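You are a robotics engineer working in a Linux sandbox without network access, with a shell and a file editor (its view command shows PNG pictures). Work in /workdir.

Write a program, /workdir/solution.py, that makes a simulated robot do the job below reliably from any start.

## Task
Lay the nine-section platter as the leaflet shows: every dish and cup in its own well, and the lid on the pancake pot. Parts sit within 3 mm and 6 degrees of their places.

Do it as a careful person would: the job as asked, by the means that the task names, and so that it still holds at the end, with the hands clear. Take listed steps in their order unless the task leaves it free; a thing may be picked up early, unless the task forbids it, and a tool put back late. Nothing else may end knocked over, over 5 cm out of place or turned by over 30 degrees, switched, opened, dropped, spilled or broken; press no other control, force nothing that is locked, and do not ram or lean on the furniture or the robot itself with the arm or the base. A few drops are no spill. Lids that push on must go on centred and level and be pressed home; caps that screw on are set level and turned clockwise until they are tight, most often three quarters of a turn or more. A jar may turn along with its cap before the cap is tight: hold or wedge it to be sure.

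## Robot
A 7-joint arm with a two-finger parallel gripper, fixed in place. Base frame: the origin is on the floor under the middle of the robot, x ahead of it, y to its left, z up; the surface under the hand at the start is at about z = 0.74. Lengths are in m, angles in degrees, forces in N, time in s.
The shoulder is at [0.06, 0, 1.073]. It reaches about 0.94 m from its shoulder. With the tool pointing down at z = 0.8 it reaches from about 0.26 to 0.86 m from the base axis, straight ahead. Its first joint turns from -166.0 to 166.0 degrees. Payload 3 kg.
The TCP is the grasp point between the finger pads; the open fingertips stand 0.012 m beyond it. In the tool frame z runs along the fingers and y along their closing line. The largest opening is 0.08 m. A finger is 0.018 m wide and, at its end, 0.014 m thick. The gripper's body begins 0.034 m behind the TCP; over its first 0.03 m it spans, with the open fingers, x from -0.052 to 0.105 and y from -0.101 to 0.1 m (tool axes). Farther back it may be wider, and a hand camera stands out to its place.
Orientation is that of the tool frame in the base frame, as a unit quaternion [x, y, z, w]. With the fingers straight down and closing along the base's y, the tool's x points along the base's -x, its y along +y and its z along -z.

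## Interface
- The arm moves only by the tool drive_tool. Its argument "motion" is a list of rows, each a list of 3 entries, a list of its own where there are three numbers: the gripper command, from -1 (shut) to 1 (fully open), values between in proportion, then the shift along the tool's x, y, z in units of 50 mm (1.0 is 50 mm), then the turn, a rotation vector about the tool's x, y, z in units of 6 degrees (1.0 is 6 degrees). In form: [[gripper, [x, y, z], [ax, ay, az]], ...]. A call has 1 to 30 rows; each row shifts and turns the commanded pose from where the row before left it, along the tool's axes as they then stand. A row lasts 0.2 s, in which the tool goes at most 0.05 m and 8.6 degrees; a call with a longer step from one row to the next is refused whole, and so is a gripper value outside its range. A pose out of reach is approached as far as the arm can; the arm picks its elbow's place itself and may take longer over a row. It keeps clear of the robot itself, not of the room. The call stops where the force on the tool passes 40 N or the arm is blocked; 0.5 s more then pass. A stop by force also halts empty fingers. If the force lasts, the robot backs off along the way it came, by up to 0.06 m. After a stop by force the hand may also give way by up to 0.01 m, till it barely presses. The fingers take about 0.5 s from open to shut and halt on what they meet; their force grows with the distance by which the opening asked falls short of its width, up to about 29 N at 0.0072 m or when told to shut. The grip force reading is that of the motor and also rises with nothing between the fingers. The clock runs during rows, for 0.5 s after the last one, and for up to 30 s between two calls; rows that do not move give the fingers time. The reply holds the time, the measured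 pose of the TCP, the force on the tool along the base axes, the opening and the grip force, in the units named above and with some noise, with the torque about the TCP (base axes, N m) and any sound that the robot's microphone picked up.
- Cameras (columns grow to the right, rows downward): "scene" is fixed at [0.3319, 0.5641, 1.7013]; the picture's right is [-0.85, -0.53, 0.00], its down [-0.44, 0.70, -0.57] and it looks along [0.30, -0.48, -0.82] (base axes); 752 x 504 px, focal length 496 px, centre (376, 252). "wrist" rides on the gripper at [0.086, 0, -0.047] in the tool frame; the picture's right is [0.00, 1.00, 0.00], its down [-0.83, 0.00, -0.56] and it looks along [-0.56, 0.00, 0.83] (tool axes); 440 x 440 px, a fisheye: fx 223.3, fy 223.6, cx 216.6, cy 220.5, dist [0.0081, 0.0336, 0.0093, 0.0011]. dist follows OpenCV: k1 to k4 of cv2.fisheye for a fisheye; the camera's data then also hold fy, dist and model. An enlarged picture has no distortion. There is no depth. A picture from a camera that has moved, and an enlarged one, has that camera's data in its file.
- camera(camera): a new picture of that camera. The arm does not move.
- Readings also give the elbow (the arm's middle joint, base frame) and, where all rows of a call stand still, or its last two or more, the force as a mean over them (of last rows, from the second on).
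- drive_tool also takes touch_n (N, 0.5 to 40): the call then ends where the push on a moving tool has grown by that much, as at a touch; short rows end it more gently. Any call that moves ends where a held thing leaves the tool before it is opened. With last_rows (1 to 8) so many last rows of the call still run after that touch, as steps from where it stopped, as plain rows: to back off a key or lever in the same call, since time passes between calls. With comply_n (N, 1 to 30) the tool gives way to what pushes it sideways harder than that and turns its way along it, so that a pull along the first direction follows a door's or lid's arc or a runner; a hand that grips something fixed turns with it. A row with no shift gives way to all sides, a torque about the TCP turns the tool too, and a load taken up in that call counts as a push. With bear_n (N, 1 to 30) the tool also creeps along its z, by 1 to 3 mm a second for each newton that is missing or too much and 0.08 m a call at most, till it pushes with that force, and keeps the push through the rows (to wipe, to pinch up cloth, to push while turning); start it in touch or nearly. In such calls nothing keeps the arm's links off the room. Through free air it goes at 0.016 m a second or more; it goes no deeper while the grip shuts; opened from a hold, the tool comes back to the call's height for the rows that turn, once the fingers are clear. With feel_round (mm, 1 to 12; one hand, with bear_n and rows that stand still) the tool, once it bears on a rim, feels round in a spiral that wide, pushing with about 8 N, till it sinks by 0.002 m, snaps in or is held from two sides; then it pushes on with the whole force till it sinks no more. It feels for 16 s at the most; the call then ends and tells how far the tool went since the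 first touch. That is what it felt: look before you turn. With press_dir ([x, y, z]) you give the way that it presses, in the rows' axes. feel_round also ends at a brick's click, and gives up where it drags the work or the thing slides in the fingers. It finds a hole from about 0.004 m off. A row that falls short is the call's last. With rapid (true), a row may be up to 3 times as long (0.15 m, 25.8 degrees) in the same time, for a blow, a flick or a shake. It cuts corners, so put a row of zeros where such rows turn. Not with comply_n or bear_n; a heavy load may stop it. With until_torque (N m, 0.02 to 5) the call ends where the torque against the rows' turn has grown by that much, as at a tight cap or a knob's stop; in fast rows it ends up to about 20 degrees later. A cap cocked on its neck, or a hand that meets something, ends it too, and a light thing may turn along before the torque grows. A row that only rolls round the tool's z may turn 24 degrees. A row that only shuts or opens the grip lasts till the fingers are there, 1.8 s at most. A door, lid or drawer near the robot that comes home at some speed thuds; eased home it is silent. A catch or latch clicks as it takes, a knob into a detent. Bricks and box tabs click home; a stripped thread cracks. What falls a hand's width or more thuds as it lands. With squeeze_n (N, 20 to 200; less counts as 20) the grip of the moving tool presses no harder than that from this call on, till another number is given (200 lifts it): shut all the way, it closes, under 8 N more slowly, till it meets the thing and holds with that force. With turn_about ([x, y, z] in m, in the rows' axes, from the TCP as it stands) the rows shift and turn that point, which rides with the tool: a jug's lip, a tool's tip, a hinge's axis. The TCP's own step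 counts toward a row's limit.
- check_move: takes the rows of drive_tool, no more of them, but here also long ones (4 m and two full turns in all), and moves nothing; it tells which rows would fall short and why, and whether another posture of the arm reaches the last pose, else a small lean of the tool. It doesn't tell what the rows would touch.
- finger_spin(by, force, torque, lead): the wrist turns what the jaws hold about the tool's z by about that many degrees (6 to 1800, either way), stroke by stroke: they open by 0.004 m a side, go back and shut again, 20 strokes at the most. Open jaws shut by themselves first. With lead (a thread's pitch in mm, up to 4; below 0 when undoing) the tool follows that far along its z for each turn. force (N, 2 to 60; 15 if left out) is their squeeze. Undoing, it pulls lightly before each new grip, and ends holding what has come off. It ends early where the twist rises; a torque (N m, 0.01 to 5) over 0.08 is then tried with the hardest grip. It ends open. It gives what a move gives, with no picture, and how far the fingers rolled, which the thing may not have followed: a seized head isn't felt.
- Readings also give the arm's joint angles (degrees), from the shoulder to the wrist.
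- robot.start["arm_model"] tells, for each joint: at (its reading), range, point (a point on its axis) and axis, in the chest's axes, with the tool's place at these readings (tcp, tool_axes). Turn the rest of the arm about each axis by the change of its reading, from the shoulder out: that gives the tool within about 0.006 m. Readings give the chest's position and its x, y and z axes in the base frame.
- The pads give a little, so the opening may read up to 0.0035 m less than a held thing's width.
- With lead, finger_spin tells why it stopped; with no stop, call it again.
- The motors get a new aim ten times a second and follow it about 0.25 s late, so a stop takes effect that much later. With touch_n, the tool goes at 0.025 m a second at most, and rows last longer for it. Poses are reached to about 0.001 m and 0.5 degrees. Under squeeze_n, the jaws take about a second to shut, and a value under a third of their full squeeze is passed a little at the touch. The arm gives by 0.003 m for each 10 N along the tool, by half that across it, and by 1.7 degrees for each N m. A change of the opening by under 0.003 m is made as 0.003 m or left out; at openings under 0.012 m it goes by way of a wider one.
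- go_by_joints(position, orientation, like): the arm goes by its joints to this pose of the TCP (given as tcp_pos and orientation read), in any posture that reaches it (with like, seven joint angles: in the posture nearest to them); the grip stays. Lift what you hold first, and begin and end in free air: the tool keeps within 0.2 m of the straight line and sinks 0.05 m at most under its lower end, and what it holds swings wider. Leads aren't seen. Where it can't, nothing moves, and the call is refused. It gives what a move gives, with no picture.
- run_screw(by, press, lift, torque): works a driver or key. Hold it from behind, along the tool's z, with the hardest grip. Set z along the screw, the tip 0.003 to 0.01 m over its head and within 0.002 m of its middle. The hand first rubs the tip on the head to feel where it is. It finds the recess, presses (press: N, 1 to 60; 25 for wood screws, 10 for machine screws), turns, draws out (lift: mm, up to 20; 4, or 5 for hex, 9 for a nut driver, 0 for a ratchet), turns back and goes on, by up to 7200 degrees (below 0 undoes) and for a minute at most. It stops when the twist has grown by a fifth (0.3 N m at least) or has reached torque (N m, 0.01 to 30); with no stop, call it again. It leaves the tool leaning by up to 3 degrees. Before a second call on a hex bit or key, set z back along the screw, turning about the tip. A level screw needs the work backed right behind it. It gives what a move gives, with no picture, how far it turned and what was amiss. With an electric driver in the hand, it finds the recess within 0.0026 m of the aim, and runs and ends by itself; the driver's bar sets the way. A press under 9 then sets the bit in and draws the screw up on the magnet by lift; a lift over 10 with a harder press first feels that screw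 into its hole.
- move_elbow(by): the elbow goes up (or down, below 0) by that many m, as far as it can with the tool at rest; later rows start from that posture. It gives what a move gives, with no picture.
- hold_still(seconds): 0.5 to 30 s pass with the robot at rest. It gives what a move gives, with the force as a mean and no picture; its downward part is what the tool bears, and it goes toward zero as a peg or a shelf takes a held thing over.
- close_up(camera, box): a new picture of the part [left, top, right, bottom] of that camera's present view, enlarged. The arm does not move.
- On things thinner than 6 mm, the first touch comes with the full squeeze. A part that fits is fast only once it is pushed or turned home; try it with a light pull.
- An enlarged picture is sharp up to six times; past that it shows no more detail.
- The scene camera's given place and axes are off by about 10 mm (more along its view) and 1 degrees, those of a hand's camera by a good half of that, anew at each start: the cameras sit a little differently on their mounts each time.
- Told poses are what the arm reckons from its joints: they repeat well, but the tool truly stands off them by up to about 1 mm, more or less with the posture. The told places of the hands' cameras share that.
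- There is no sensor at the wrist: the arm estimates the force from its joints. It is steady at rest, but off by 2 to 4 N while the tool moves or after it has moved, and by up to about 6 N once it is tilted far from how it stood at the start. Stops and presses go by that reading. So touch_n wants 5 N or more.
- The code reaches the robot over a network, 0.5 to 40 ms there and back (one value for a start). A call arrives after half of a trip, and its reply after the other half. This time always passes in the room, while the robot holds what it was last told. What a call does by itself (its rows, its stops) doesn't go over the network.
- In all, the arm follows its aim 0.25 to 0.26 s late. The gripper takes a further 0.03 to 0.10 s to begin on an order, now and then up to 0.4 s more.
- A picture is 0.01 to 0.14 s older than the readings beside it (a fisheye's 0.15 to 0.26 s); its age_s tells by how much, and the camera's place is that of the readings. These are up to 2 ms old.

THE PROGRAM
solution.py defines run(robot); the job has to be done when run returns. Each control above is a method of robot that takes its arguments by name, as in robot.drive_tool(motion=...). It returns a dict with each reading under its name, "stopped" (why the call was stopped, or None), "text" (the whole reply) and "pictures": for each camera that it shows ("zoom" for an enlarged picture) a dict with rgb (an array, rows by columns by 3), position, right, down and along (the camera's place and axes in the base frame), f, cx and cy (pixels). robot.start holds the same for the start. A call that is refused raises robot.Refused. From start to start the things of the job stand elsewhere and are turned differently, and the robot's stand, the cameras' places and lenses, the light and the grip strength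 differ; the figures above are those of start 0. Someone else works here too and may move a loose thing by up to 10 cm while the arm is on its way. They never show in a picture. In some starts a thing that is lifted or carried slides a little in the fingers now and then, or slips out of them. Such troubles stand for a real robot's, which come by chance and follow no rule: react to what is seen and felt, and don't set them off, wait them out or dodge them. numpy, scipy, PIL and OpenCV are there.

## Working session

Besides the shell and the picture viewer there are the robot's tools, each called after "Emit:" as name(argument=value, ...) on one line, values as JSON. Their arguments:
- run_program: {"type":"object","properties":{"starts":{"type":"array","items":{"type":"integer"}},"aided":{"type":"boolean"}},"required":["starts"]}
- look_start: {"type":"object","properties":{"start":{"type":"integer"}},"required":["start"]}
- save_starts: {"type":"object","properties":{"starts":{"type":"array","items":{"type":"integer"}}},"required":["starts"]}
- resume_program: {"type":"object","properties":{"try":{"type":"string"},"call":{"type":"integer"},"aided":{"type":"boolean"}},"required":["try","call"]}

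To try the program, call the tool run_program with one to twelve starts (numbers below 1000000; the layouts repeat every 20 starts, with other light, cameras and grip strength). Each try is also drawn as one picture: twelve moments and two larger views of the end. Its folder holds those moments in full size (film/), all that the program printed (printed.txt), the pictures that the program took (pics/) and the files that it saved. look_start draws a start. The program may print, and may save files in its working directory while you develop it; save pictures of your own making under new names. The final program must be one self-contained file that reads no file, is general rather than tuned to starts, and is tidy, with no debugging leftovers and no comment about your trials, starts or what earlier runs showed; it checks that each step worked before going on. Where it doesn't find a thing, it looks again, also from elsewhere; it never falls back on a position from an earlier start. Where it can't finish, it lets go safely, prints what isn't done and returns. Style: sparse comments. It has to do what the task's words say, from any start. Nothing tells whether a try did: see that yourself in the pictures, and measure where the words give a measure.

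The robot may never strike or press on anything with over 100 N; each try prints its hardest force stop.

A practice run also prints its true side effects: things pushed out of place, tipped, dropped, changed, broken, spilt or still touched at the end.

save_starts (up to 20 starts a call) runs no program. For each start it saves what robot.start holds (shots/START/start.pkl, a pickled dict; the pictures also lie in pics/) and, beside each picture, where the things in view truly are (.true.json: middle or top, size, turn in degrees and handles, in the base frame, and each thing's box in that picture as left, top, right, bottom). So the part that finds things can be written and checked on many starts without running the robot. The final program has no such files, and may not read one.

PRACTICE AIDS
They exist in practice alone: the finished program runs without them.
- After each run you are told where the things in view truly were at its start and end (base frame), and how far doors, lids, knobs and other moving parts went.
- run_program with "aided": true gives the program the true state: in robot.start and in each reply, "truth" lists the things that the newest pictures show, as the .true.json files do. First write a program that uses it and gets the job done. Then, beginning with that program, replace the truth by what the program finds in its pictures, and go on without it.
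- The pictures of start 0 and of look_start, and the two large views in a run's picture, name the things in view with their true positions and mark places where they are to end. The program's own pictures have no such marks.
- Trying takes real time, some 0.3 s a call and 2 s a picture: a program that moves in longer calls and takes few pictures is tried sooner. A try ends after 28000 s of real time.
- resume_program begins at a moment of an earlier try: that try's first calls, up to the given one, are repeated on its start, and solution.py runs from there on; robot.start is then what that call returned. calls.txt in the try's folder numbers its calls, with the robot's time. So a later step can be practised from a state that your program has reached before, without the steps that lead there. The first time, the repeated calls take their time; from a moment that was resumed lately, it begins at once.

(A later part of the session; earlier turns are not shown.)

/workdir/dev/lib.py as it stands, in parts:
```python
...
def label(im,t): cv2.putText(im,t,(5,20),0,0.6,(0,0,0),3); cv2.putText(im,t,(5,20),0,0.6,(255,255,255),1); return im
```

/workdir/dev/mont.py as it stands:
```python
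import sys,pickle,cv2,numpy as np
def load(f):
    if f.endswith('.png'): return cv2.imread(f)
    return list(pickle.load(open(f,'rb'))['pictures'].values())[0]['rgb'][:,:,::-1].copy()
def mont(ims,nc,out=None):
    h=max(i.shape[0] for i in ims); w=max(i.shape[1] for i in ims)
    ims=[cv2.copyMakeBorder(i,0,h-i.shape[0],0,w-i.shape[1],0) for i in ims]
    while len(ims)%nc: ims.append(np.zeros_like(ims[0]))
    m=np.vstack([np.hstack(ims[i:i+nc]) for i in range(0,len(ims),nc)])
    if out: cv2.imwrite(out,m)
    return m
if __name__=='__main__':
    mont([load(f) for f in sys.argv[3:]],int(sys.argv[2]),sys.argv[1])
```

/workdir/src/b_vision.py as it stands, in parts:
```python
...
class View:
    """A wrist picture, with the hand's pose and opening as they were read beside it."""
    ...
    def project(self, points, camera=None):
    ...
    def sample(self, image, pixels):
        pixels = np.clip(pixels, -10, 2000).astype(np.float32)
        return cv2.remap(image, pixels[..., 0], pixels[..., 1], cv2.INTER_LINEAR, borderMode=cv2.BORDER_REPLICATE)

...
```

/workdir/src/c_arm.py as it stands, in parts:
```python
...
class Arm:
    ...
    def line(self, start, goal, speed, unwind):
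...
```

```bash
cd /workdir && cat src/c_arm.py src/d_scene.py
```

```text
SHOULDER = np.array([0.06, 0.0, 1.073])
FINGERTIP = 0.012
ROW_SHIFT, ROW_TURN = 0.05, 6.0


def down(yaw, at=(0, 0, 0)):
    """The hand pointing down, with its camera looking toward yaw."""
    return flat(*at, yaw) @ pose(turn=(0, 180, 0))


def backed(tool, by):
    return tool @ pose((0, 0, -by))


def facing(tool):
    return np.degrees(np.arctan2(-tool[1, 0], -tool[0, 0]))


def twist(tool):
    """About what the last joint reads at this pose."""
    x, y = tool[:2, 3] - SHOULDER[:2]
    return wrap(np.degrees(np.arctan2(y, x)) - facing(tool) + 45) - 45


def strain(tool):
    """How many degrees the last joint is beyond its easy range."""
    return max(0.0, abs(twist(tool) + 45) - 150)


def overreach(tool):
    """How far the wrist is beyond its easy reach from the shoulder."""
    wrist = tool[:3, 3] - 0.207 * tool[:3, 2] - SHOULDER
    along = wrist @ tool[:3, 2]
    return np.hypot(along, np.linalg.norm(wrist - along * tool[:3, 2]) - 0.088) - 0.703


def within_reach(tool):
    inward = (SHOULDER - tool[:3, 3]) * (1, 1, 0)
    return shifted(tool, inward / np.linalg.norm(inward) * max(0.0, overreach(tool) + 0.02))


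def hand_points(opening):
    """Points on the fingers, and under the hand's body and camera, in the tool frame."""
    profile = [(0, 0.012), (0.007, 0.012), (0.0145, 0.012), (0, 0.003), (0.0145, 0.003), (0.0145, -0.006),
               (0.02, -0.014), (0.026, -0.022), (0.032, -0.030)]
    fingers = [(x, side * (opening / 2 + y), z) for side in (-1, 1) for x in (-0.01, 0, 0.01) for y, z in profile]
    body = itertools.product(np.linspace(-0.052, 0.033, 5), np.linspace(-0.101, 0.101, 11), [-0.034])
    camera = itertools.product(np.linspace(0.05, 0.105, 4), (-0.03, 0, 0.03), [-0.034])
    return np.array([*fingers, *body, *camera])


class Arm:
    """Drives the tool along straight lines and keeps track of its commanded pose."""

    def __init__(self, robot):
        self.robot = robot
        self.grip = 1.0
        self.mount = np.eye(4)
        self.note(robot.start)
        self.aim = self.tool.copy()

    def note(self, reply):
        self.tool = pose(reply["tcp_pos"], Rotation.from_quat(reply["orientation"]).as_rotvec(degrees=True))
        self.opening, self.stopped = reply["width"], reply["stopped"]

    def look(self):
        return View(self.robot.camera(camera="wrist")["pictures"]["wrist"], self.tool, self.opening, self.mount)

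    def line(self, start, goal, speed, unwind):
        yaws = facing(start), facing(goal)
        turn = wrap(yaws[1] - yaws[0])
        if unwind:
            turn += 360 * round((twist(start) - twist(goal) - turn) / 360)
        leans = [turn_of(inverse(down(yaw)) @ m) for yaw, m in zip(yaws, (start, goal))]
        shift = goal[:3, 3] - start[:3, 3]
        needed = max(np.linalg.norm(shift) / (0.2 * speed), np.hypot(turn, np.linalg.norm(leans[1] - leans[0])) / 7.5)
        if needed < 1:
            paces = np.ones(1)
        else:
            paces = np.r_[0.3, 0.7, np.ones(max(0, int(np.ceil(needed - 2)))), 0.7, 0.3]
        return [down(yaws[0] + t * turn, start[:3, 3] + t * shift) @ pose(turn=leans[0] + t * (leans[1] - leans[0]))
                for t in np.cumsum(paces) / paces.sum()]

    def move(self, *goals, speed=0.1, unwind=False, **options):
        """Goes through the goals; False where the move was stopped or fell short."""
        path = [self.aim]
        for goal in goals:
            path += self.line(path[-1], goal, speed, unwind and abs(wrap(facing(goal) - facing(path[-1]))) > 5)
        path += [path[-1]] * 2
        for first in range(0, len(path) - 1, 30):
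            part = path[first:first + 31]
            steps = [inverse(a) @ b for a, b in zip(part, part[1:])]
            rows = [[self.grip, (s[:3, 3] / ROW_SHIFT).tolist(), (turn_of(s) / ROW_TURN).tolist()] for s in steps]
            self.note(self.robot.drive_tool(motion=rows, **options))
            self.aim = part[-1]
            if self.stopped or self.distance(self.aim) > 0.006:
                self.resume(part)
                return False
        drift = inverse(self.aim) @ self.tool
        self.aim = self.aim @ pose(0.6 * drift[:3, 3], 0.6 * turn_of(drift))
        return True

    def distance(self, goal):
        error = inverse(goal) @ self.tool
        return np.linalg.norm(error[:3, 3]) + 0.001 * np.linalg.norm(turn_of(error))

    def resume(self, path):
        steps = [(a, inverse(a) @ b) for a, b in zip(path, path[1:])]
        nearest = min((a @ pose(t * s[:3, 3], t * turn_of(s)) for a, s in steps for t in np.linspace(0, 1, 41)),
                      key=self.distance)
        self.aim = nearest if self.distance(nearest) < 0.003 else self.tool.copy()

    def travel(self, goal, height, speed=0.22):
        """Rises to height, crosses over and comes down to the goal."""
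        ends = [at_height(m, height) for m in (self.aim, goal) if m[2, 3] < height - 0.005]
        return self.move(*ends, goal, speed=speed, unwind=True)

    def set_opening(self, opening):
        self.grip = float(np.clip(opening / 0.04 - 1, -1, 1))

    def jaws(self, opening):
        self.set_opening(opening)
        self.note(self.robot.drive_tool(motion=[[self.grip, [0, 0, 0], [0, 0, 0]]] * 2))


class Thing:
    """where is its last known pose; it belongs at place on its base."""

    def __init__(self, name, shape, base=None, place=None, tint=None):
        self.name, self.shape, self.base, self.place, self.tint = name, shape, base, place, tint
        self.where = None
        self.seen = self.laid = False

    @property
    def solid(self):
        return self.shape.body, self.where

    @property
    def top(self):
        return apply(self.where, self.shape.body.corners)[:, 2].max()

    @property
    def target(self):
        return self.base.where @ self.place

    def in_place(self):
        error = inverse(self.target) @ self.where
        turned = self.shape.period and abs(yaw_of(error)) > 5
        return self.seen and np.linalg.norm(error[:3, 3]) < 0.003 and tilt_of(error) < 3 and not turned


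def leaflet(platter):
    """The leaflet's parts in the order of its steps; the top of its plan lies along the platter's x."""
    def part(name, shape, ring, angle, tint):
        return Thing(name, shape, platter, flat(0, 0, WELL_FLOOR, angle) @ pose((ring, 0, 0)), tint)

    pot = part("pancake pot", POT, 0.0, 0, (0.98, 0.91, 0.75))
    return [part("cucumber dish", DISH, DISH_RING, 45, (0.46, 0.75, 0.29)),
            part("carrot dish", DISH, DISH_RING, 0, (0.90, 0.46, 0.19)),
            part("egg yolk dish", DISH, DISH_RING, 135, (0.98, 0.84, 0.21)),
            part("beef dish", DISH, DISH_RING, 90, (0.45, 0.28, 0.23)),
            part("shrimp dish", DISH, DISH_RING, -135, (1.01, 0.74, 0.72)),
            part("cabbage dish", DISH, DISH_RING, 180, (0.41, 0.23, 0.48)),
            part("pepper dish", DISH, DISH_RING, -45, (0.81, 0.23, 0.22)),
            part("mushroom dish", DISH, DISH_RING, -90, (0.23, 0.22, 0.22)),
            part("bean paste cup", CUP, CUP_RING, -135, (0.41, 0.25, 0.17)),
            part("pesto cup", CUP, CUP_RING, 135, (0.37, 0.58, 0.24)),
            part("chilli paste cup", CUP, CUP_RING, 45, (0.77, 0.19, 0.18)),
            part("mustard cup", CUP, CUP_RING, -45, (1.03, 0.84, 0.19)),
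            pot,
            Thing("lid", LID, pot, pose((0, 0, LID_SEAT)), (2.4, 1.0, 0.95))]


def likeliest(things, tint):
    return None if tint is None else min(things, key=lambda thing: unlikeness(tint, thing.tint))


class Scene:
    """What stands where, as the pictures have shown it."""

    def __init__(self):
        self.platter = Thing("platter", PLATTER)
        self.parts = leaflet(self.platter)
        self.trays = []

    def standing(self, but=None):
        return [part for part in self.parts if part.seen and part is not but]

    def tray_under(self, where):
        point = np.r_[where[:2, 3], TRAY_FLOOR]
        return next((tray for tray in self.trays if TRAY.body.distance(tray.where, point) < 0), None)

    def floor(self, thing, where):
        """The height at which the thing would stand there."""
        if thing.shape is TRAY:
            return TABLE
        if thing.base.seen and apart(thing.target, where) < 0.008:
            return thing.target[2, 3]
        if PLATTER.body.distance(self.platter.where, np.r_[where[:2, 3], TRAY_FLOOR]) < 0:
            return TABLE + PLATTER.height
        return TRAY_FLOOR if self.tray_under(where) else TABLE

    def recognises(self, view, thing, where, blockers):
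        if agreement([view], thing.shape.edges, where, blockers) < 0.72:
            return False
        if thing.tint is None or thing.seen and apart(thing.where, where) < 0.006:
            return True
        tint = colour(view, thing.shape, where, blockers)
        alike = [part for part in self.parts if part.shape is thing.shape]
        return likeliest(alike, tint) is thing and unlikeness(tint, thing.tint) < 0.35

    def measure(self, view, thing, guess):
        """Fits the thing near guess, standing level if that agrees with the picture; None if it isn't there."""
        shape = thing.shape
        blockers = [part.solid for part in self.standing(thing)]
        level = fit([view], shape.edges, levelled(guess, self.floor(thing, guess)),
                    (0.005, 0.005, 1e-4, 0.01, 0.01, 5), (6, 4, 3, 2, 2), blockers)
        options = [level]
        if shape is not TRAY:
            options += [fit([view], shape.edges, start, (0.008, 0.008, 0.008, 10, 10, 8), (7, 5, 4, 3, 2, 2), blockers,
                            pose((0, 0, shape.height))) for start in (level, guess)]
        scores = [agreement([view], shape.edges, where, blockers) for where in options]
        scores[0] += 0.06
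        best = options[int(np.argmax(scores))]
        return best if self.recognises(view, thing, best, blockers) else None

    def detect(self, view, things, centre, radius, floors=(TRAY_FLOOR,)):
        """Looks for the missing ones of these things round centre."""
        for shape, floor in itertools.product(dict.fromkeys(thing.shape for thing in things), floors):
            wanted = [thing for thing in things if thing.shape is shape and not thing.seen]
            for _, guess in candidates(view, shape, floor, centre, radius, count=10) if wanted else ():
                thing = wanted[0] if len(wanted) == 1 else likeliest(wanted, colour(view, shape, guess))
                where = None if thing is None or thing.seen else self.measure(view, thing, guess)
                if where is not None:
                    thing.where, thing.seen = where, True

    def observe(self, view, things):
        """Measures again those of the things that are in sight, and looks round for any that are gone."""
        for thing in things:
            if thing.seen and view.sees(apply(thing.where, thing.shape.edges["at"])).mean() > 0.7:
                where = self.measure(view, thing, thing.where)
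                if where is None:
                    thing.seen = thing.laid = False
                    self.detect(view, [thing], thing.where[:2, 3], 0.13)
                else:
                    thing.where = where

    def follow_platter(self, view, guess=None, blockers=()):
        """Measures the platter again, by its own edges and the rims of the laid parts, which ride on it."""
        guess = levelled(self.platter.where if guess is None else guess, TABLE)
        local = inverse(self.platter.where)
        laid = [part for part in self.parts if part.laid]
        lines = np.concatenate([PLATTER.edges, *[placed(part.shape.rim[::2], local @ part.where) for part in laid]])
        blockers = [*blockers, *[(part.shape.body, guess @ local @ part.where) if part.laid else part.solid
                                 for part in self.standing()]]
        where = fit([view], lines, guess, (0.002, 0.002, 0.001, 0.2, 0.2, 0.7), (6, 4, 3, 2, 2), blockers)
        if agreement([view], lines, where, blockers) < 0.55:
            return False
        for thing in [self.platter, *laid]:
            thing.where = where @ local @ thing.where
        return True

    def room(self, points, but=None):
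        solids = [self.platter.solid, *[part.solid for part in self.standing(but)]]
        return min(points[:, 2].min() - TRAY_FLOOR, *[body.distance(where, points).min() for body, where in solids])

    def overhang(self, points):
        """How far the points stand out past the platter and trays, toward the leaflet and the walls."""
        homes = [self.platter.solid, *[(TRAY.body, tray.place) for tray in self.trays]]
        corners = np.vstack([apply(where, body.corners) for body, where in homes])
        beyond = points.max(0) - corners.max(0)
        return max(0.0, beyond[0], beyond[1], corners[:, 1].min() - points[:, 1].min())
```

```bash
cd /workdir && cat src/e_job.py; cat dev/hook.py; cat dev/lib.py
```

```text
HOVER = 0.075
CRUISE = 0.85
CARRY = 0.797
MOUTH = 0.016
TOUCH = 6.0
ATTEMPTS = 5
NUDGES = [(0, 0), (0, 0), (-0.0012, 0), (0, 0.0012), (0, -0.0012), (0.0012, 0)]


class Trouble(Exception):
    """A step did not work."""


class Job:
    def __init__(self, robot):
        self.arm = Arm(robot)
        self.scene = Scene()
        self.rest = self.arm.tool.copy()
        self.load = self.held = None

    def do(self):
        self.survey()
        for _ in range(3):
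            for part in self.scene.parts:
                if not part.laid and (part.base.laid or part.base is self.scene.platter):
                    self.persist(self.lay, part)
            self.inspect()
            if all(part.laid for part in self.scene.parts):
                break
        for tray in self.scene.trays:
            self.persist(self.return_tray, tray)

    def persist(self, step, thing):
        for _ in range(ATTEMPTS):
            try:
                return step(thing)
            except Trouble as trouble:
                print(f"{thing.name}: {trouble}")
                self.let_go()

    def undone(self):
        return [f"the {part.name} is not in its place" for part in self.scene.parts if not part.laid] + \
            ["a tray is not put back" for tray in self.scene.trays if apart(tray.where, tray.place) > 0.03]

    # Looking

    def go(self, goal, height=CRUISE):
        if not self.arm.travel(goal, height):
            self.check_grip()
            raise Trouble("the arm was stopped on its way")
        self.check_grip()

    def look_from(self, x, y, z, yaw):
        tool = within_reach(down(yaw, (x, y, z)))
        self.go(down(yaw + 180, tool[:3, 3]) if strain(tool) else tool)
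        return self.arm.look()

    def survey(self):
        scene = self.scene
        self.find_platter()
        x, y = scene.platter.where[:2, 3]
        views = [self.look_from(x, y, z, yaw) for z, yaw in ((0.95, 0), (0.90, -80), (0.95, 90), (0.90, 170))]
        where = fit(views, PLATTER.edges, levelled(scene.platter.where, TABLE), (0.01, 0.01, 2e-4, 0.05, 0.05, 3),
                    (12, 10, 8, 6, 4, 3, 2, 2), mount_freedom=[0.006] * 3 + [0.7] * 3)
        if agreement(views, PLATTER.edges, where) < 0.75:
            raise Trouble("the platter could not be measured")
        scene.platter.where = where
        for side in (1, -1):
            centre = 0.62, y + side * 0.33
            view = self.look_from(centre[0] - 0.02, centre[1], 0.97, side * 90)
            tray = Thing("tray", TRAY)
            scene.detect(view, [tray], centre, 0.15, [TABLE])
            if tray.seen:
                tray.where = tray.place = flat(*tray.where[:3, 3], wrap(yaw_of(tray.where), 180))
                scene.trays.append(tray)
            scene.detect(view, scene.parts, centre, 0.24)
        self.orient_plan()

    def orient_plan(self):
        """The platter is the same all four ways round: takes the one that faces the robot and suits the wrist."""
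        platter = self.scene.platter
        dishes = [part for part in self.scene.standing() if part.shape is DISH]

        def cost(where):
            return abs(yaw_of(where)) + 10 * sum(
                min(strain(dish.where @ down(side)) + strain(where @ dish.place @ down(side)) for side in (90, -90))
                for dish in dishes)

        platter.where = min((platter.where @ flat(0, 0, 0, turn) for turn in (0, 90, 180, 270)), key=cost)

    def find_platter(self):
        scene, platter = self.scene, self.scene.platter
        spots = [(0.55, 0.03), (0.55, -0.2), (0.55, 0.25), (0.42, 0.0)]
        for x, y in spots if platter.where is None else [platter.where[:2, 3]] + spots:
            view = self.look_from(x, y, 1.0, 0)
            for _, guess in candidates(view, PLATTER, TABLE, (x + 0.03, y), 0.3, count=2):
                if platter.where is None:
                    guess = fit([view], PLATTER.edges, guess, (0.01, 0.01, 0.005, 1, 1, 3), (8, 6, 4, 3, 2))
                    if agreement([view], PLATTER.edges, guess) > 0.7:
                        platter.where, platter.seen = guess, True
                        return
                else:
                    yaw = yaw_of(platter.where)
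                    if scene.follow_platter(view, flat(*guess[:3, 3], yaw + wrap(yaw_of(guess) - yaw, 90))):
                        return
        raise Trouble("the platter was not found")

    def search(self, thing):
        """Looks for a thing from above its last place, from several sides, and then all over the table."""
        spots = [(x, y, 0.97, 0, 0.25) for y in (-0.4, 0.0, 0.4) for x in (0.62, 0.42)]
        if thing.where is not None:
            yaw = facing(self.arm.tool)
            spots[:0] = [(*thing.where[:2, 3], z, yaw + turn, 0.16) for z, turn in ((0.89, 0), (0.92, 90), (0.89, -90))]
        for x, y, z, yaw, radius in spots:
            view = self.look_from(x, y, z, yaw)
            self.scene.follow_platter(view)
            self.scene.detect(view, [thing], (x, y), radius, (TRAY_FLOOR, 0.76, 0.778))
            if thing.seen:
                return
        raise Trouble("it was not found")

    def inspect(self):
        scene = self.scene
        view = self.look_from(*scene.platter.where[:2, 3], 0.92, 0)
        if not scene.follow_platter(view):
            self.find_platter()
            view = self.look_from(*scene.platter.where[:2, 3], 0.92, 0)
        covered = [part.base for part in scene.parts if part.laid]
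        shown = [part for part in scene.parts if part.laid and part not in covered]
        scene.observe(view, shown)
        for part in shown:
            part.laid = part.in_place()

    # Choosing how to hold

    def awkwardness(self, tool, opening, part):
        points = apply(tool, hand_points(opening))
        room = self.scene.room(points, part)
        return 3000 * max(0.0, 0.0025 - room) + 200 * max(0.0, 0.008 - room) + 0.3 * strain(tool) \
            + 40 * self.scene.overhang(points) + 0.003 * abs(twist(tool) - twist(self.arm.tool))

    def choose_grasp(self, part):
        """The tool's pose, the part's pose in the tool, and the opening."""
        shape = part.shape
        if shape.period:
            stances = [(0, side, slide) for side in (90, -90) for slide in (0, -0.006, 0.006)]
        else:
            stances = [(turn, 90, 0) for turn in range(0, 360, 15)]
        options = []
        for (turn, side, slide), spare, margin in itertools.product(stances, (0, 0.005), (0.009, 0.005, 0.003)):
            grip = down(side, (0, slide, shape.height - shape.depth + FINGERTIP + spare))
            tool, opening = part.where @ flat(0, 0, 0, turn) @ grip, shape.width + 2 * margin
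            cost = self.awkwardness(tool, opening, part) + 600 * spare + 300 * abs(slide) - 300 * margin
            if shape.period:
                cost += 0.3 * strain(part.target @ grip)
            options.append((cost, tool, inverse(grip), opening))
        return min(options, key=lambda option: option[0])[1:]

    def choose_release(self, part):
        """The part's turn about its place, and the opening that frees it."""
        def cost(option):
            turn, opening = option
            tool = part.target @ turn @ inverse(self.held)
            return self.awkwardness(tool, opening, part) - 100 * opening

        turns = [flat(0, 0, 0, turn) for turn in range(0, 360, part.shape.period or 15)]
        return min(itertools.product(turns, part.shape.width + np.array([0.01, 0.007, 0.0045])), key=cost)

    # Handling the parts

    def lay(self, part):
        grasp = self.approach(part)
        if not part.in_place():
            self.pick(part, *grasp)
            self.put(part)
            view = self.arm.look()
            self.scene.follow_platter(view)
            self.scene.observe(view, [part])
            if not part.in_place():
                raise Trouble("it does not sit in its place")
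        part.laid = True

    def approach(self, part):
        """Brings the open hand over the part, till a look from there confirms the grasp."""
        scene = self.scene
        for _ in range(6):
            if not part.seen:
                self.search(part)
            tool, _, opening = self.choose_grasp(part)
            if overreach(tool) > -0.005 and scene.tray_under(part.where):
                self.pull_tray(scene.tray_under(part.where))
                continue
            self.arm.set_opening(opening)
            self.go(backed(tool, HOVER))
            view = self.arm.look()
            if apart(part.where, scene.platter.where) < 0.2:
                scene.follow_platter(view)
            scene.observe(view, [part] + [other for other in scene.standing(part)
                                          if not other.laid and apart(other.where, part.where) < 0.12])
            if part.seen:
                grasp = self.choose_grasp(part)
                if self.arm.distance(backed(grasp[0], HOVER)) < 0.025:
                    return grasp
        raise Trouble("no steady view of it")

    def pick(self, part, tool, held, opening):
        arm = self.arm
        arm.set_opening(opening)
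        if not (arm.move(backed(tool, HOVER - 0.02)) and arm.move(tool, touch_n=TOUCH)):
            raise Trouble("the fingers met something on their way down")
        arm.jaws(0)
        if abs(arm.opening - part.shape.width) > 0.004:
            raise Trouble("the fingers did not close on it")
        self.load, self.held, part.seen = part, held, False
        arm.move(at_height(arm.aim, self.carrying_height()))
        self.check_grip()
        self.measure_hold(arm.look())

    def carrying_height(self):
        """The tool's height at which its load clears everything."""
        foot = max(CARRY, *[part.top + 0.012 for part in self.scene.standing()])
        lowest = apply(self.arm.aim @ self.held, self.load.shape.body.corners)[:, 2].min()
        return self.arm.aim[2, 3] + foot - lowest

    def check_grip(self):
        if self.load and self.arm.opening < self.load.shape.width - 0.005:
            part, self.load = self.load, None
            part.where = self.arm.tool @ self.held
            raise Trouble("it slipped out of the fingers")

    def measure_hold(self, view):
        """Finds how the load sits in the fingers, where it may have slid down, along or round."""
        lines, blockers = self.load.shape.held_edges, [part.solid for part in self.scene.standing()]

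        def trial(x, z, pitch):
            guess = pose((x, 0, z), (0, pitch, 0)) @ self.held
            where = fit([view], lines, view.tool @ guess, (0.003, 0.0005, 0.003, 0.4, 4 if pitch else 0.05, 0.5),
                        (3, 2, 2), blockers, inverse(guess))
            held = inverse(view.tool) @ where
            doubt = 0.06 * bool(pitch) + 5 * np.linalg.norm(held[:3, 3] - self.held[:3, 3])
            return agreement([view], lines, where, blockers) - doubt, held

        score, held = trial(0, 0, 0)
        if score < 0.87:
            slides = itertools.product(np.arange(-3, 4) * 0.0025, np.arange(-2, 5) * 0.0025, (0, -4, 4, -11, 11))
            score, held = max(itertools.starmap(trial, slides), key=lambda result: result[0])
        if score < 0.5:
            raise Trouble("it is not seen in the fingers")
        self.held = held

    def sight(self):
        """Measures the load and the platter in one picture; False where the platter is not seen."""
        view = self.arm.look()
        self.measure_hold(view)
        return self.scene.follow_platter(view, blockers=[(self.load.shape.body, view.tool @ self.held)])

    def put(self, part):
        arm = self.arm

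        def over(height, nudge=(0, 0)):
            return part.target @ pose((*nudge, height)) @ turn @ inverse(self.held)

        for _ in range(4):
            turn, opening = self.choose_release(part)
            height = self.carrying_height()
            self.go(at_height(over(0), height), height)
            if not self.sight():
                self.find_platter()
            elif apart(arm.tool, over(0)) < 0.015:
                break
        else:
            raise Trouble("its place is not in view")
        arm.move(at_height(over(0), max(height, over(MOUTH)[2, 3])))
        for nudge in NUDGES:
            arm.move(over(MOUTH), touch_n=TOUCH)
            self.check_grip()
            if not self.sight() or apart(arm.tool, over(MOUTH)) > 0.006:
                raise Trouble("its place has moved")
            arm.move(over(MOUTH, nudge))
            arm.move(over(-0.005, nudge), touch_n=2 * TOUCH if part.shape is LID else TOUCH)
            self.check_grip()
            if arm.tool[2, 3] - over(0)[2, 3] < 0.003:
                break
        self.release(opening)

    def release(self, opening):
        arm, part = self.arm, self.load
        part.where, part.seen = arm.tool @ self.held, True
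        self.load = None
        arm.jaws(opening)
        arm.move(backed(arm.aim, HOVER))

    def let_go(self):
        """Sets any load down where it was taken from, and lifts the hand clear."""
        arm, part = self.arm, self.load
        if part:
            tool = part.where @ inverse(self.held)
            if not part.shape.period:
                tool = part.where @ flat(0, 0, 0, facing(arm.aim) - facing(tool)) @ inverse(self.held)
            height = self.carrying_height()
            arm.travel(at_height(tool, height), height)
            arm.move(at_height(arm.aim, tool[2, 3] - 0.005), touch_n=TOUCH)
            self.release(part.shape.width + 0.01)
        elif arm.tool[2, 3] < CRUISE - 0.01:
            if arm.grip == -1 and arm.opening > 0.001:
                arm.jaws(arm.opening + 0.01)
            arm.move(at_height(arm.aim, CRUISE))

    # Handling the trays

    def pull_tray(self, tray):
        """Draws a tray nearer, clear of the platter, till all that is on it can be reached."""
        scene = self.scene
        riders = [part for part in scene.standing() if scene.tray_under(part.where) is tray]
        others = [scene.platter] + [part for part in scene.standing() if part not in riders]

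        def room(shift):
            return min(gap((TRAY.body, shifted(tray.where, shift)), other.solid) for other in others)

        options = []
        for angle in range(-20, 21, 5):
            way = -heading(yaw_of(tray.where) + angle)
            for length in np.arange(0.02, 0.23, 0.01):
                if room(length * way) < min(0.012, room(0 * way) + 0.04 * length):
                    break
                if all(overreach(down(0, part.where[:3, 3] + length * way + 0.03 * UP)) < -0.02 for part in riders):
                    options.append((length + 0.003 * abs(angle), length * way))
                    break
        if not options:
            raise Trouble("it is out of reach, and its tray has no room to come nearer")
        self.slide_tray(tray, shifted(tray.where, min(options, key=lambda option: option[0])[1]))

    def return_tray(self, tray):
        if apart(tray.where, tray.place) > 0.012:
            self.slide_tray(tray, tray.place)
        if apart(tray.where, tray.place) > 0.012:
            raise Trouble("it is not back in its place")

    def view_tray(self, tray):
        scene = self.scene
        riders = [part for part in scene.standing() if scene.tray_under(part.where) is tray]
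        side = np.sign(tray.where[1, 3] - scene.platter.where[1, 3])
        yaw = yaw_of(tray.where)
        view = self.look_from(*tray.where[:2, 3] - (0.03, 0), 0.97, side * 90)
        scene.observe(view, [tray] + riders)
        if not tray.seen:
            self.search(tray)
        tray.where = flat(*tray.where[:3, 3], yaw + wrap(yaw_of(tray.where) - yaw, 180))

    def slide_tray(self, tray, goal):
        """Pinches the tray's near rim and slides it over the table."""
        arm, scene, opening = self.arm, self.scene, 0.022
        self.view_tray(tray)
        grips = [down(side, (-0.1535, offset, 0.019)) for side in (90, -90) for offset in np.arange(-0.06, 0.061, 0.005)]
        grip = min(grips, key=lambda grip: 10 * abs(grip[1, 3]) + self.awkwardness(tray.where @ grip, opening, None))
        arm.set_opening(opening)
        self.go(backed(tray.where @ grip, HOVER + 0.015))
        if not (arm.move(backed(tray.where @ grip, 0.05)) and arm.move(tray.where @ grip, touch_n=TOUCH)):
            raise Trouble("the fingers met something at the tray's rim")
        arm.jaws(0)
        if not 0.001 < arm.opening < 0.007:
            raise Trouble("the fingers did not close on the tray's rim")
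        riders = [part for part in scene.standing() if scene.tray_under(part.where) is tray]
        before = arm.tool
        arm.move(goal @ grip, speed=0.05)
        change = levelled(arm.tool @ inverse(before), 0.0)
        for thing in [tray] + riders:
            thing.where = change @ thing.where
        arm.jaws(opening)
        arm.move(backed(arm.aim, HOVER))
        self.view_tray(tray)


def run(robot):
    job = Job(robot)
    try:
        job.do()
    except (Trouble, robot.Refused) as trouble:
        print(f"Stopped: {trouble}")
    job.let_go()
    job.arm.travel(job.rest, CRUISE + 0.05)
    undone = job.undone()
    print("Not done: " + "; ".join(undone) if undone else "The platter is laid.")


# ---- development wrapper ----
import traceback as _tb
_LOG = open('log.txt', 'w', buffering=1)
_CAP = 480
_state = dict(n=0, t=0.0, truth={})
def _show(m): return 'None' if m is None else '[%.1f %.1f %.1f] y%.1f t%.1f' % (*(m[:3, 3] * 1000), yaw_of(m), tilt_of(m))
def _log(*a): print('%3d %6.1f' % (_state['n'], _state['t']), *a, file=_LOG)
def _truth(thing):
    nm = {'lid': 'pancake pot lid', 'platter': 'lacquer platter'}.get(thing.name, thing.name)
    if nm == 'tray': nm = 'cream topping tray' if thing.where is None or thing.where[1, 3] > 0.05 else 'grey topping tray'
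    t = _state['truth'].get(nm)
    return '' if not t else 'TRUE %s y%s t%s' % (np.round(np.array([*t['centre'][:2], t['foot_top_z'][0]]) * 1000), t['yaw'] + (90 if thing.shape is DISH else 0), t['tilt'])
class _Rec:
    def __init__(self, robot):
        self.r, self.start, self.Refused, self.calls = robot, robot.start, robot.Refused, []
    def __getattr__(self, name):
        def call(**kw):
            rep = getattr(self.r, name)(**kw)
            _state['n'] += 1; _state['t'] = rep.get('t', _state['t'])
            if rep.get('truth'): _state['truth'] = {t['name']: t for t in rep['truth']}
            if _state['n'] > _CAP: raise RuntimeError('call cap')
            if name == 'drive_tool' and (rep['stopped'] or 'ound' in rep['text']):
                _log('   stop:', rep['stopped'], '| F', rep['wrist_force'], 'w', rep['width'], '|', ' '.join(l for l in rep['text'].split('\n') if 'ound' in l)[:200])
            return rep
        return call
def _wrap(cls, name, after=None, before=None):
    f = getattr(cls, name)
    def g(self, *a, **k):
        if before: before(self, *a, **k)
        r = f(self, *a, **k)
        if after: after(self, r, *a, **k)
        return r
    setattr(cls, name, g)
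def _meas(s, r, view, thing, guess):
    if r is not None or thing.seen:
        w = r if r is not None else guess
        c = colour(view, thing.shape, w) if thing.tint is not None else None
        _log('  measure', thing.name, _show(r), 'was', _show(guess), 'a%.2f' % agreement([view], thing.shape.edges, w), '' if c is None else 'c%.2f' % unlikeness(c, thing.tint), _truth(thing))
_wrap(Scene, 'measure', _meas)
def _fp(s, r, view, guess=None, blockers=()):
    b = [*blockers, *[p.solid for p in s.standing()]]
    n, k = view.support(PLATTER.edges, s.platter.where, b)
    _log('  platter', r, _show(s.platter.where), 'n%d a%.2f' % (n, k / max(n, 1)), _truth(s.platter))
_wrap(Scene, 'follow_platter', _fp)
def _mh(j, r, view):
    h = j.held; loc = pose(turn=(0, 180, 0)) @ h
    _log('  hold', np.round(h[:3, 3] * 1000, 1), 'lean', np.round(np.degrees(h[:2, 2]), 1), 'yaw %.1f' % wrap(yaw_of(loc), 90), 'a%.2f' % agreement([view], j.load.shape.held_edges, view.tool @ h, [p.solid for p in j.scene.standing()]), 'w', j.arm.opening, _show(view.tool @ h), _truth(j.load))
_wrap(Job, 'measure_hold', _mh)
def _mv(a, r, *goals, **k):
    e = a.tool[:3, 3] - goals[-1][:3, 3]
    _log(' move', r, np.round(goals[-1][:3, 3] * 1000, 1), 'psi %.0f tw %.0f' % (facing(goals[-1]), twist(goals[-1])), 'err', np.round(e * 1000, 1), {q: v for q, v in k.items() if q == 'touch_n'} or '', 'w', a.opening)
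_wrap(Arm, 'move', _mv)
for _n in ('lay', 'search', 'pull_tray', 'return_tray', 'put', 'pick'):
    _wrap(Job, _n, before=lambda j, t, *a, _n=_n: _log(_n.upper(), t.name))
for _n in ('inspect', 'let_go', 'find_platter'):
    _wrap(Job, _n, before=lambda j, _n=_n: _log(_n.upper()))
_wrap(Job, 'survey', lambda j, r: _log('SURVEY mount', np.round(j.arm.mount[:3, 3] * 1000, 1), np.round(turn_of(j.arm.mount), 2), _show(j.scene.platter.where), [p.name for p in j.scene.parts if not p.seen], len(j.scene.trays)))
_wrap(Job, 'release', before=lambda j, o: _log('RELEASE', j.load.name, 'off', _show(inverse(j.load.target) @ j.arm.tool @ j.held), 'open', round(o, 4)))
_ti = Trouble.__init__
Trouble.__init__ = lambda self, *a: (_log('TROUBLE', *a), _ti(self, *a))[1]
_run = run
def run(robot):
    rec = _Rec(robot)
    try:
        _run(rec)
    except Exception:
        _log(_tb.format_exc()); print(_tb.format_exc()[-600:])
    _log('END'); print('calls', _state['n'], 't', _state['t'])
import pickle, glob, json, sys, os
for f in sorted(glob.glob('/workdir/src/[a-y]_*.py')): exec(compile(open(f).read(),f,'exec'))
np.set_printoptions(precision=2,suppress=True,linewidth=170)
from mont import mont
def toolpose(r):
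    m=np.eye(4); m[:3,:3]=Rotation.from_quat(r['orientation']).as_matrix(); m[:3,3]=r['tcp_pos']; return m
NOM=np.eye(4); NOM[:3,:3]=np.c_[[0,1,0],[-0.82687,0,-0.5624],[-0.5624,0,0.82687]]; NOM[:3,3]=(0.0857,0,-0.0475)
def loadview(f,mount,width=0.08):
    r=pickle.load(open(f,'rb')) if isinstance(f,str) else f
    p=list(r['pictures'].values())[-1]; v=View(p,np.eye(4),width,mount)
    v=View(p,v.told@inverse(NOM),width,mount); v.reply=r; return v
def show(m): return '[%.1f %.1f %.1f] yaw %.2f tilt %.2f'%(*(m[:3,3]*1000),yaw_of(m),tilt_of(m))
def overlay(v,items,scale=2,gamma=0.7):
    im=cv2.resize((255*(v.rgb[:,:,::-1]/255)**gamma).astype(np.uint8),None,fx=scale,fy=scale,interpolation=cv2.INTER_CUBIC)
    for it in items:
        lines,where=it[:2]; seen=v.visible_edges(lines,where,it[2] if len(it)>2 else ())
        if not len(seen): continue
        _,_,off,w=v.trace(seen,where,2.5)
        for q,o,ww in zip((v.project(apply(where,seen['at']))+0.5)*scale-0.5,off,w):
            cv2.circle(im,(int(q[0]*16),int(q[1]*16)),16,(0,255,0) if ww>0.3 and abs(o)<1 else (255,0,255),-1,cv2.LINE_AA,4)
    return im

import re
_maps={}
def picmap(run):
    if run not in _maps:
        calls=[int(l.split()[0]) for l in open(run+'/calls.txt') if 'camera' in l]
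        files=sorted(int(os.path.basename(f).split('_')[0]) for f in glob.glob(run+'/pics/*_wrist.png'))[1:]
        _maps[run]=dict(zip(calls,files))
    return _maps[run]
def loadpic(run,n):
    f='%s/pics/%03d_wrist'%(run,picmap(run)[n]); p=json.load(open(f+'.json')); p['rgb']=cv2.imread(f+'.png')[:,:,::-1].copy(); return p
_P=r'\[(\S+) (\S+) (\S+)\] y(\S+) t(\S+)'
def _ps(m): return flat(float(m[0])/1000,float(m[1])/1000,float(m[2])/1000,float(m[3]))
class Run:
    """log of a run: per picture call what was measured"""
    def __init__(s,run):
        s.run=run; s.ev={}; s.width={}; s.load={}; s.laid={}; w=0.08; cur=None; laid=set(); s.mount=np.eye(4)
        for l in open(run+'/log.txt'):
            t=l.split()
            if len(t)<3 or not t[0].isdigit(): continue
            n=int(t[0]); k=t[2]
            if k=='move': w=float(t[-1])
            if k=='PICK': cur=' '.join(t[3:]); laid=laid-{cur}
            if k=='RELEASE':
                o=re.search(_P,l).groups()
                if abs(float(o[0]))+abs(float(o[1]))<8: laid=laid|{cur}
                cur=None
            if k=='SURVEY':
                a=re.findall(r'\[([^\]]*)\]',l); s.mount=pose(np.array(a[0].split(),float)/1000,np.array(a[1].split(),float))
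            s.width[n]=w; s.load[n]=cur; s.laid[n]=laid
            if k=='measure':
                name=re.match(r'(.*?) (None|\[)',l.split('measure ')[1]).group(1); ps=re.findall(_P,l)
                s.ev.setdefault(n,[]).append(('measure',name,_ps(ps[0]),'None' not in l,l))
            if k=='platter': s.ev.setdefault(n,[]).append(('platter','platter',_ps(re.findall(_P,l)[0]),t[3]=='True',l))
            if k=='hold': s.ev.setdefault(n,[]).append(('hold',cur,_ps(re.findall(_P,l)[0]),True,l))
            if k=='TROUBLE' and 'seen in the fingers' in l: s.ev.setdefault(n,[]).append(('hold',cur,None,False,l))
    def has(s,n): return n in picmap(s.run)
    def view(s,n): return loadview({'pictures':{'wrist':loadpic(s.run,n)}},s.mount,s.width.get(n,0.08))
    def solids(s,n,P):
        sc=Scene(); sc.platter.where=P; out=[]
        for p in sc.parts:
            p.where=p.target
            if p.name in s.laid[n]: out.append(p.solid)
        return out
SH={p.name:p.shape for p in Scene().parts}; SH['tray']=TRAY
def nominal_held(sh): return inverse(down(90,(0,0,sh.height-sh.depth+FINGERTIP)))
def label(im,t): cv2.putText(im,t,(5,20),0,0.6,(0,0,0),3); cv2.putText(im,t,(5,20),0,0.6,(255,255,255),1); return im
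```

View /workdir/start0/pics/000_scene.png

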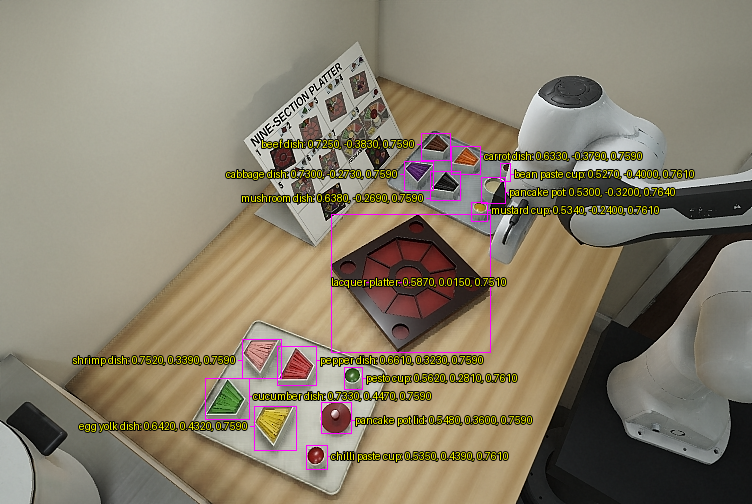

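```bash
cd /workdir && ls runs dev && cat dev/v.py dev/x4.py | head -80; nproc; free -g
```

```text
dev:
ba.py
ba2.py
ba3.py
col.pkl
geo0.py
he0.pkl
hook.py
leafgeo.py
lib.py
m0.pkl
mont.py
o.png
t0.py
t1.py
t10.py
t11.py
t12.py
t13.py
t14.py
t15.py
t16.py
t17.py
t2.py
t3.py
t4.py
t5.py
t6.py
t7.py
t8.py
t9.py
v.py
x1.py
x2.py
x3.py
x4.py
xcore.py

runs:
002_start1
003_start1
004_start0
005_start0
006_start1
006_start3
006_start4
007_start0
007_start3
008_start0
008_start3
009_start0
009_start4
010_start1
010_start10
010_start2
010_start3
010_start5
010_start7
011_start5
# v.py run n... : montage of pictures
from lib import *
ims=[]; run=None
for a in sys.argv[1:]:
    if not a.isdigit(): run='runs/'+a; continue
    im=loadpic(run,int(a))['rgb'][:,:,::-1]; ims.append(label(cv2.resize(im,None,fx=1.4,fy=1.4,interpolation=cv2.INTER_CUBIC),run[5:]+' '+a))
while len(ims)%3: ims.append(ims[0]*0)
cv2.imwrite('dev/o.png',np.vstack([np.hstack(ims[i:i+3]) for i in range(0,len(ims),3)]))
def run(robot):
    arm=Arm(robot); arm.grip=0.3
    def tr(tag):
        r=robot.camera(camera='wrist'); t=[t for t in r['truth'] if t['name']=='pesto cup']
        print(tag,[(x['centre'],x['tilt'],x['yaw']) for x in t])
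    arm.set_opening(0.034-SHORT)
    r=robot.drive_tool(motion=[[arm.grip,[0,0,0],[0,0,0]]]*2); arm.note(r); print(r['width'],r['grasp_force'])
    arm.move(at_height(arm.aim,0.825)); print(arm.stopped,arm.opening)
    tr('a'); robot.hold_still(seconds=1); tr('b'); robot.hold_still(seconds=2); tr('c'); robot.hold_still(seconds=5); tr('d')
2
               total        used        free      shared  buff/cache   available
Mem:               3           0           3           0           0           3
Swap:              0           0           0
```

```bash
cd /workdir && cat > dev/t18.py <<'E'
from lib import *
import collections
names=collections.Counter(); ims=[]
for s in range(20):
    st=pickle.load(open(f'shots/{s}/start.pkl','rb'))
    tr=json.load(open(glob.glob(f'shots/{s}/pics/*scene.true.json')[0]))
    tr=tr if isinstance(tr,list) else tr.get('things',tr)
    for t in tr: names[t['name']]+=1
    p=st['pictures']['scene']; v=View(p,np.eye(4),0.08,np.eye(4))
    xs=np.arange(0.2,1.0,0.004); ys=np.arange(0.7,-0.7,-0.004)
    g=np.stack(np.broadcast_arrays(xs[::-1][:,None],ys[None],0.74),-1)
    im=v.sample(v.rgb,v.project(g))[:,:,::-1].astype(np.uint8).copy()
    for x in (0.3,0.4): cv2.line(im,(0,int((1.0-x)/0.004)),(349,int((1.0-x)/0.004)),(0,255,0),1)
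    ims.append(label(im,str(s)))
print(names)
cv2.imwrite('dev/o.png',np.vstack([np.hstack(ims[i:i+4]) for i in range(0,20,4)]))
E
python3 dev/t18.py
```

```text
Counter({'lacquer platter': 20, 'carrot dish': 20, 'cucumber dish': 20, 'beef dish': 20, 'egg yolk dish': 20, 'cabbage dish': 20, 'shrimp dish': 20, 'mushroom dish': 20, 'pepper dish': 20, 'mustard cup': 20, 'chilli paste cup': 20, 'pesto cup': 20, 'bean paste cup': 20, 'pancake pot': 20, 'pancake pot lid': 20, 'grey topping tray': 10, 'cream topping tray': 3})
```

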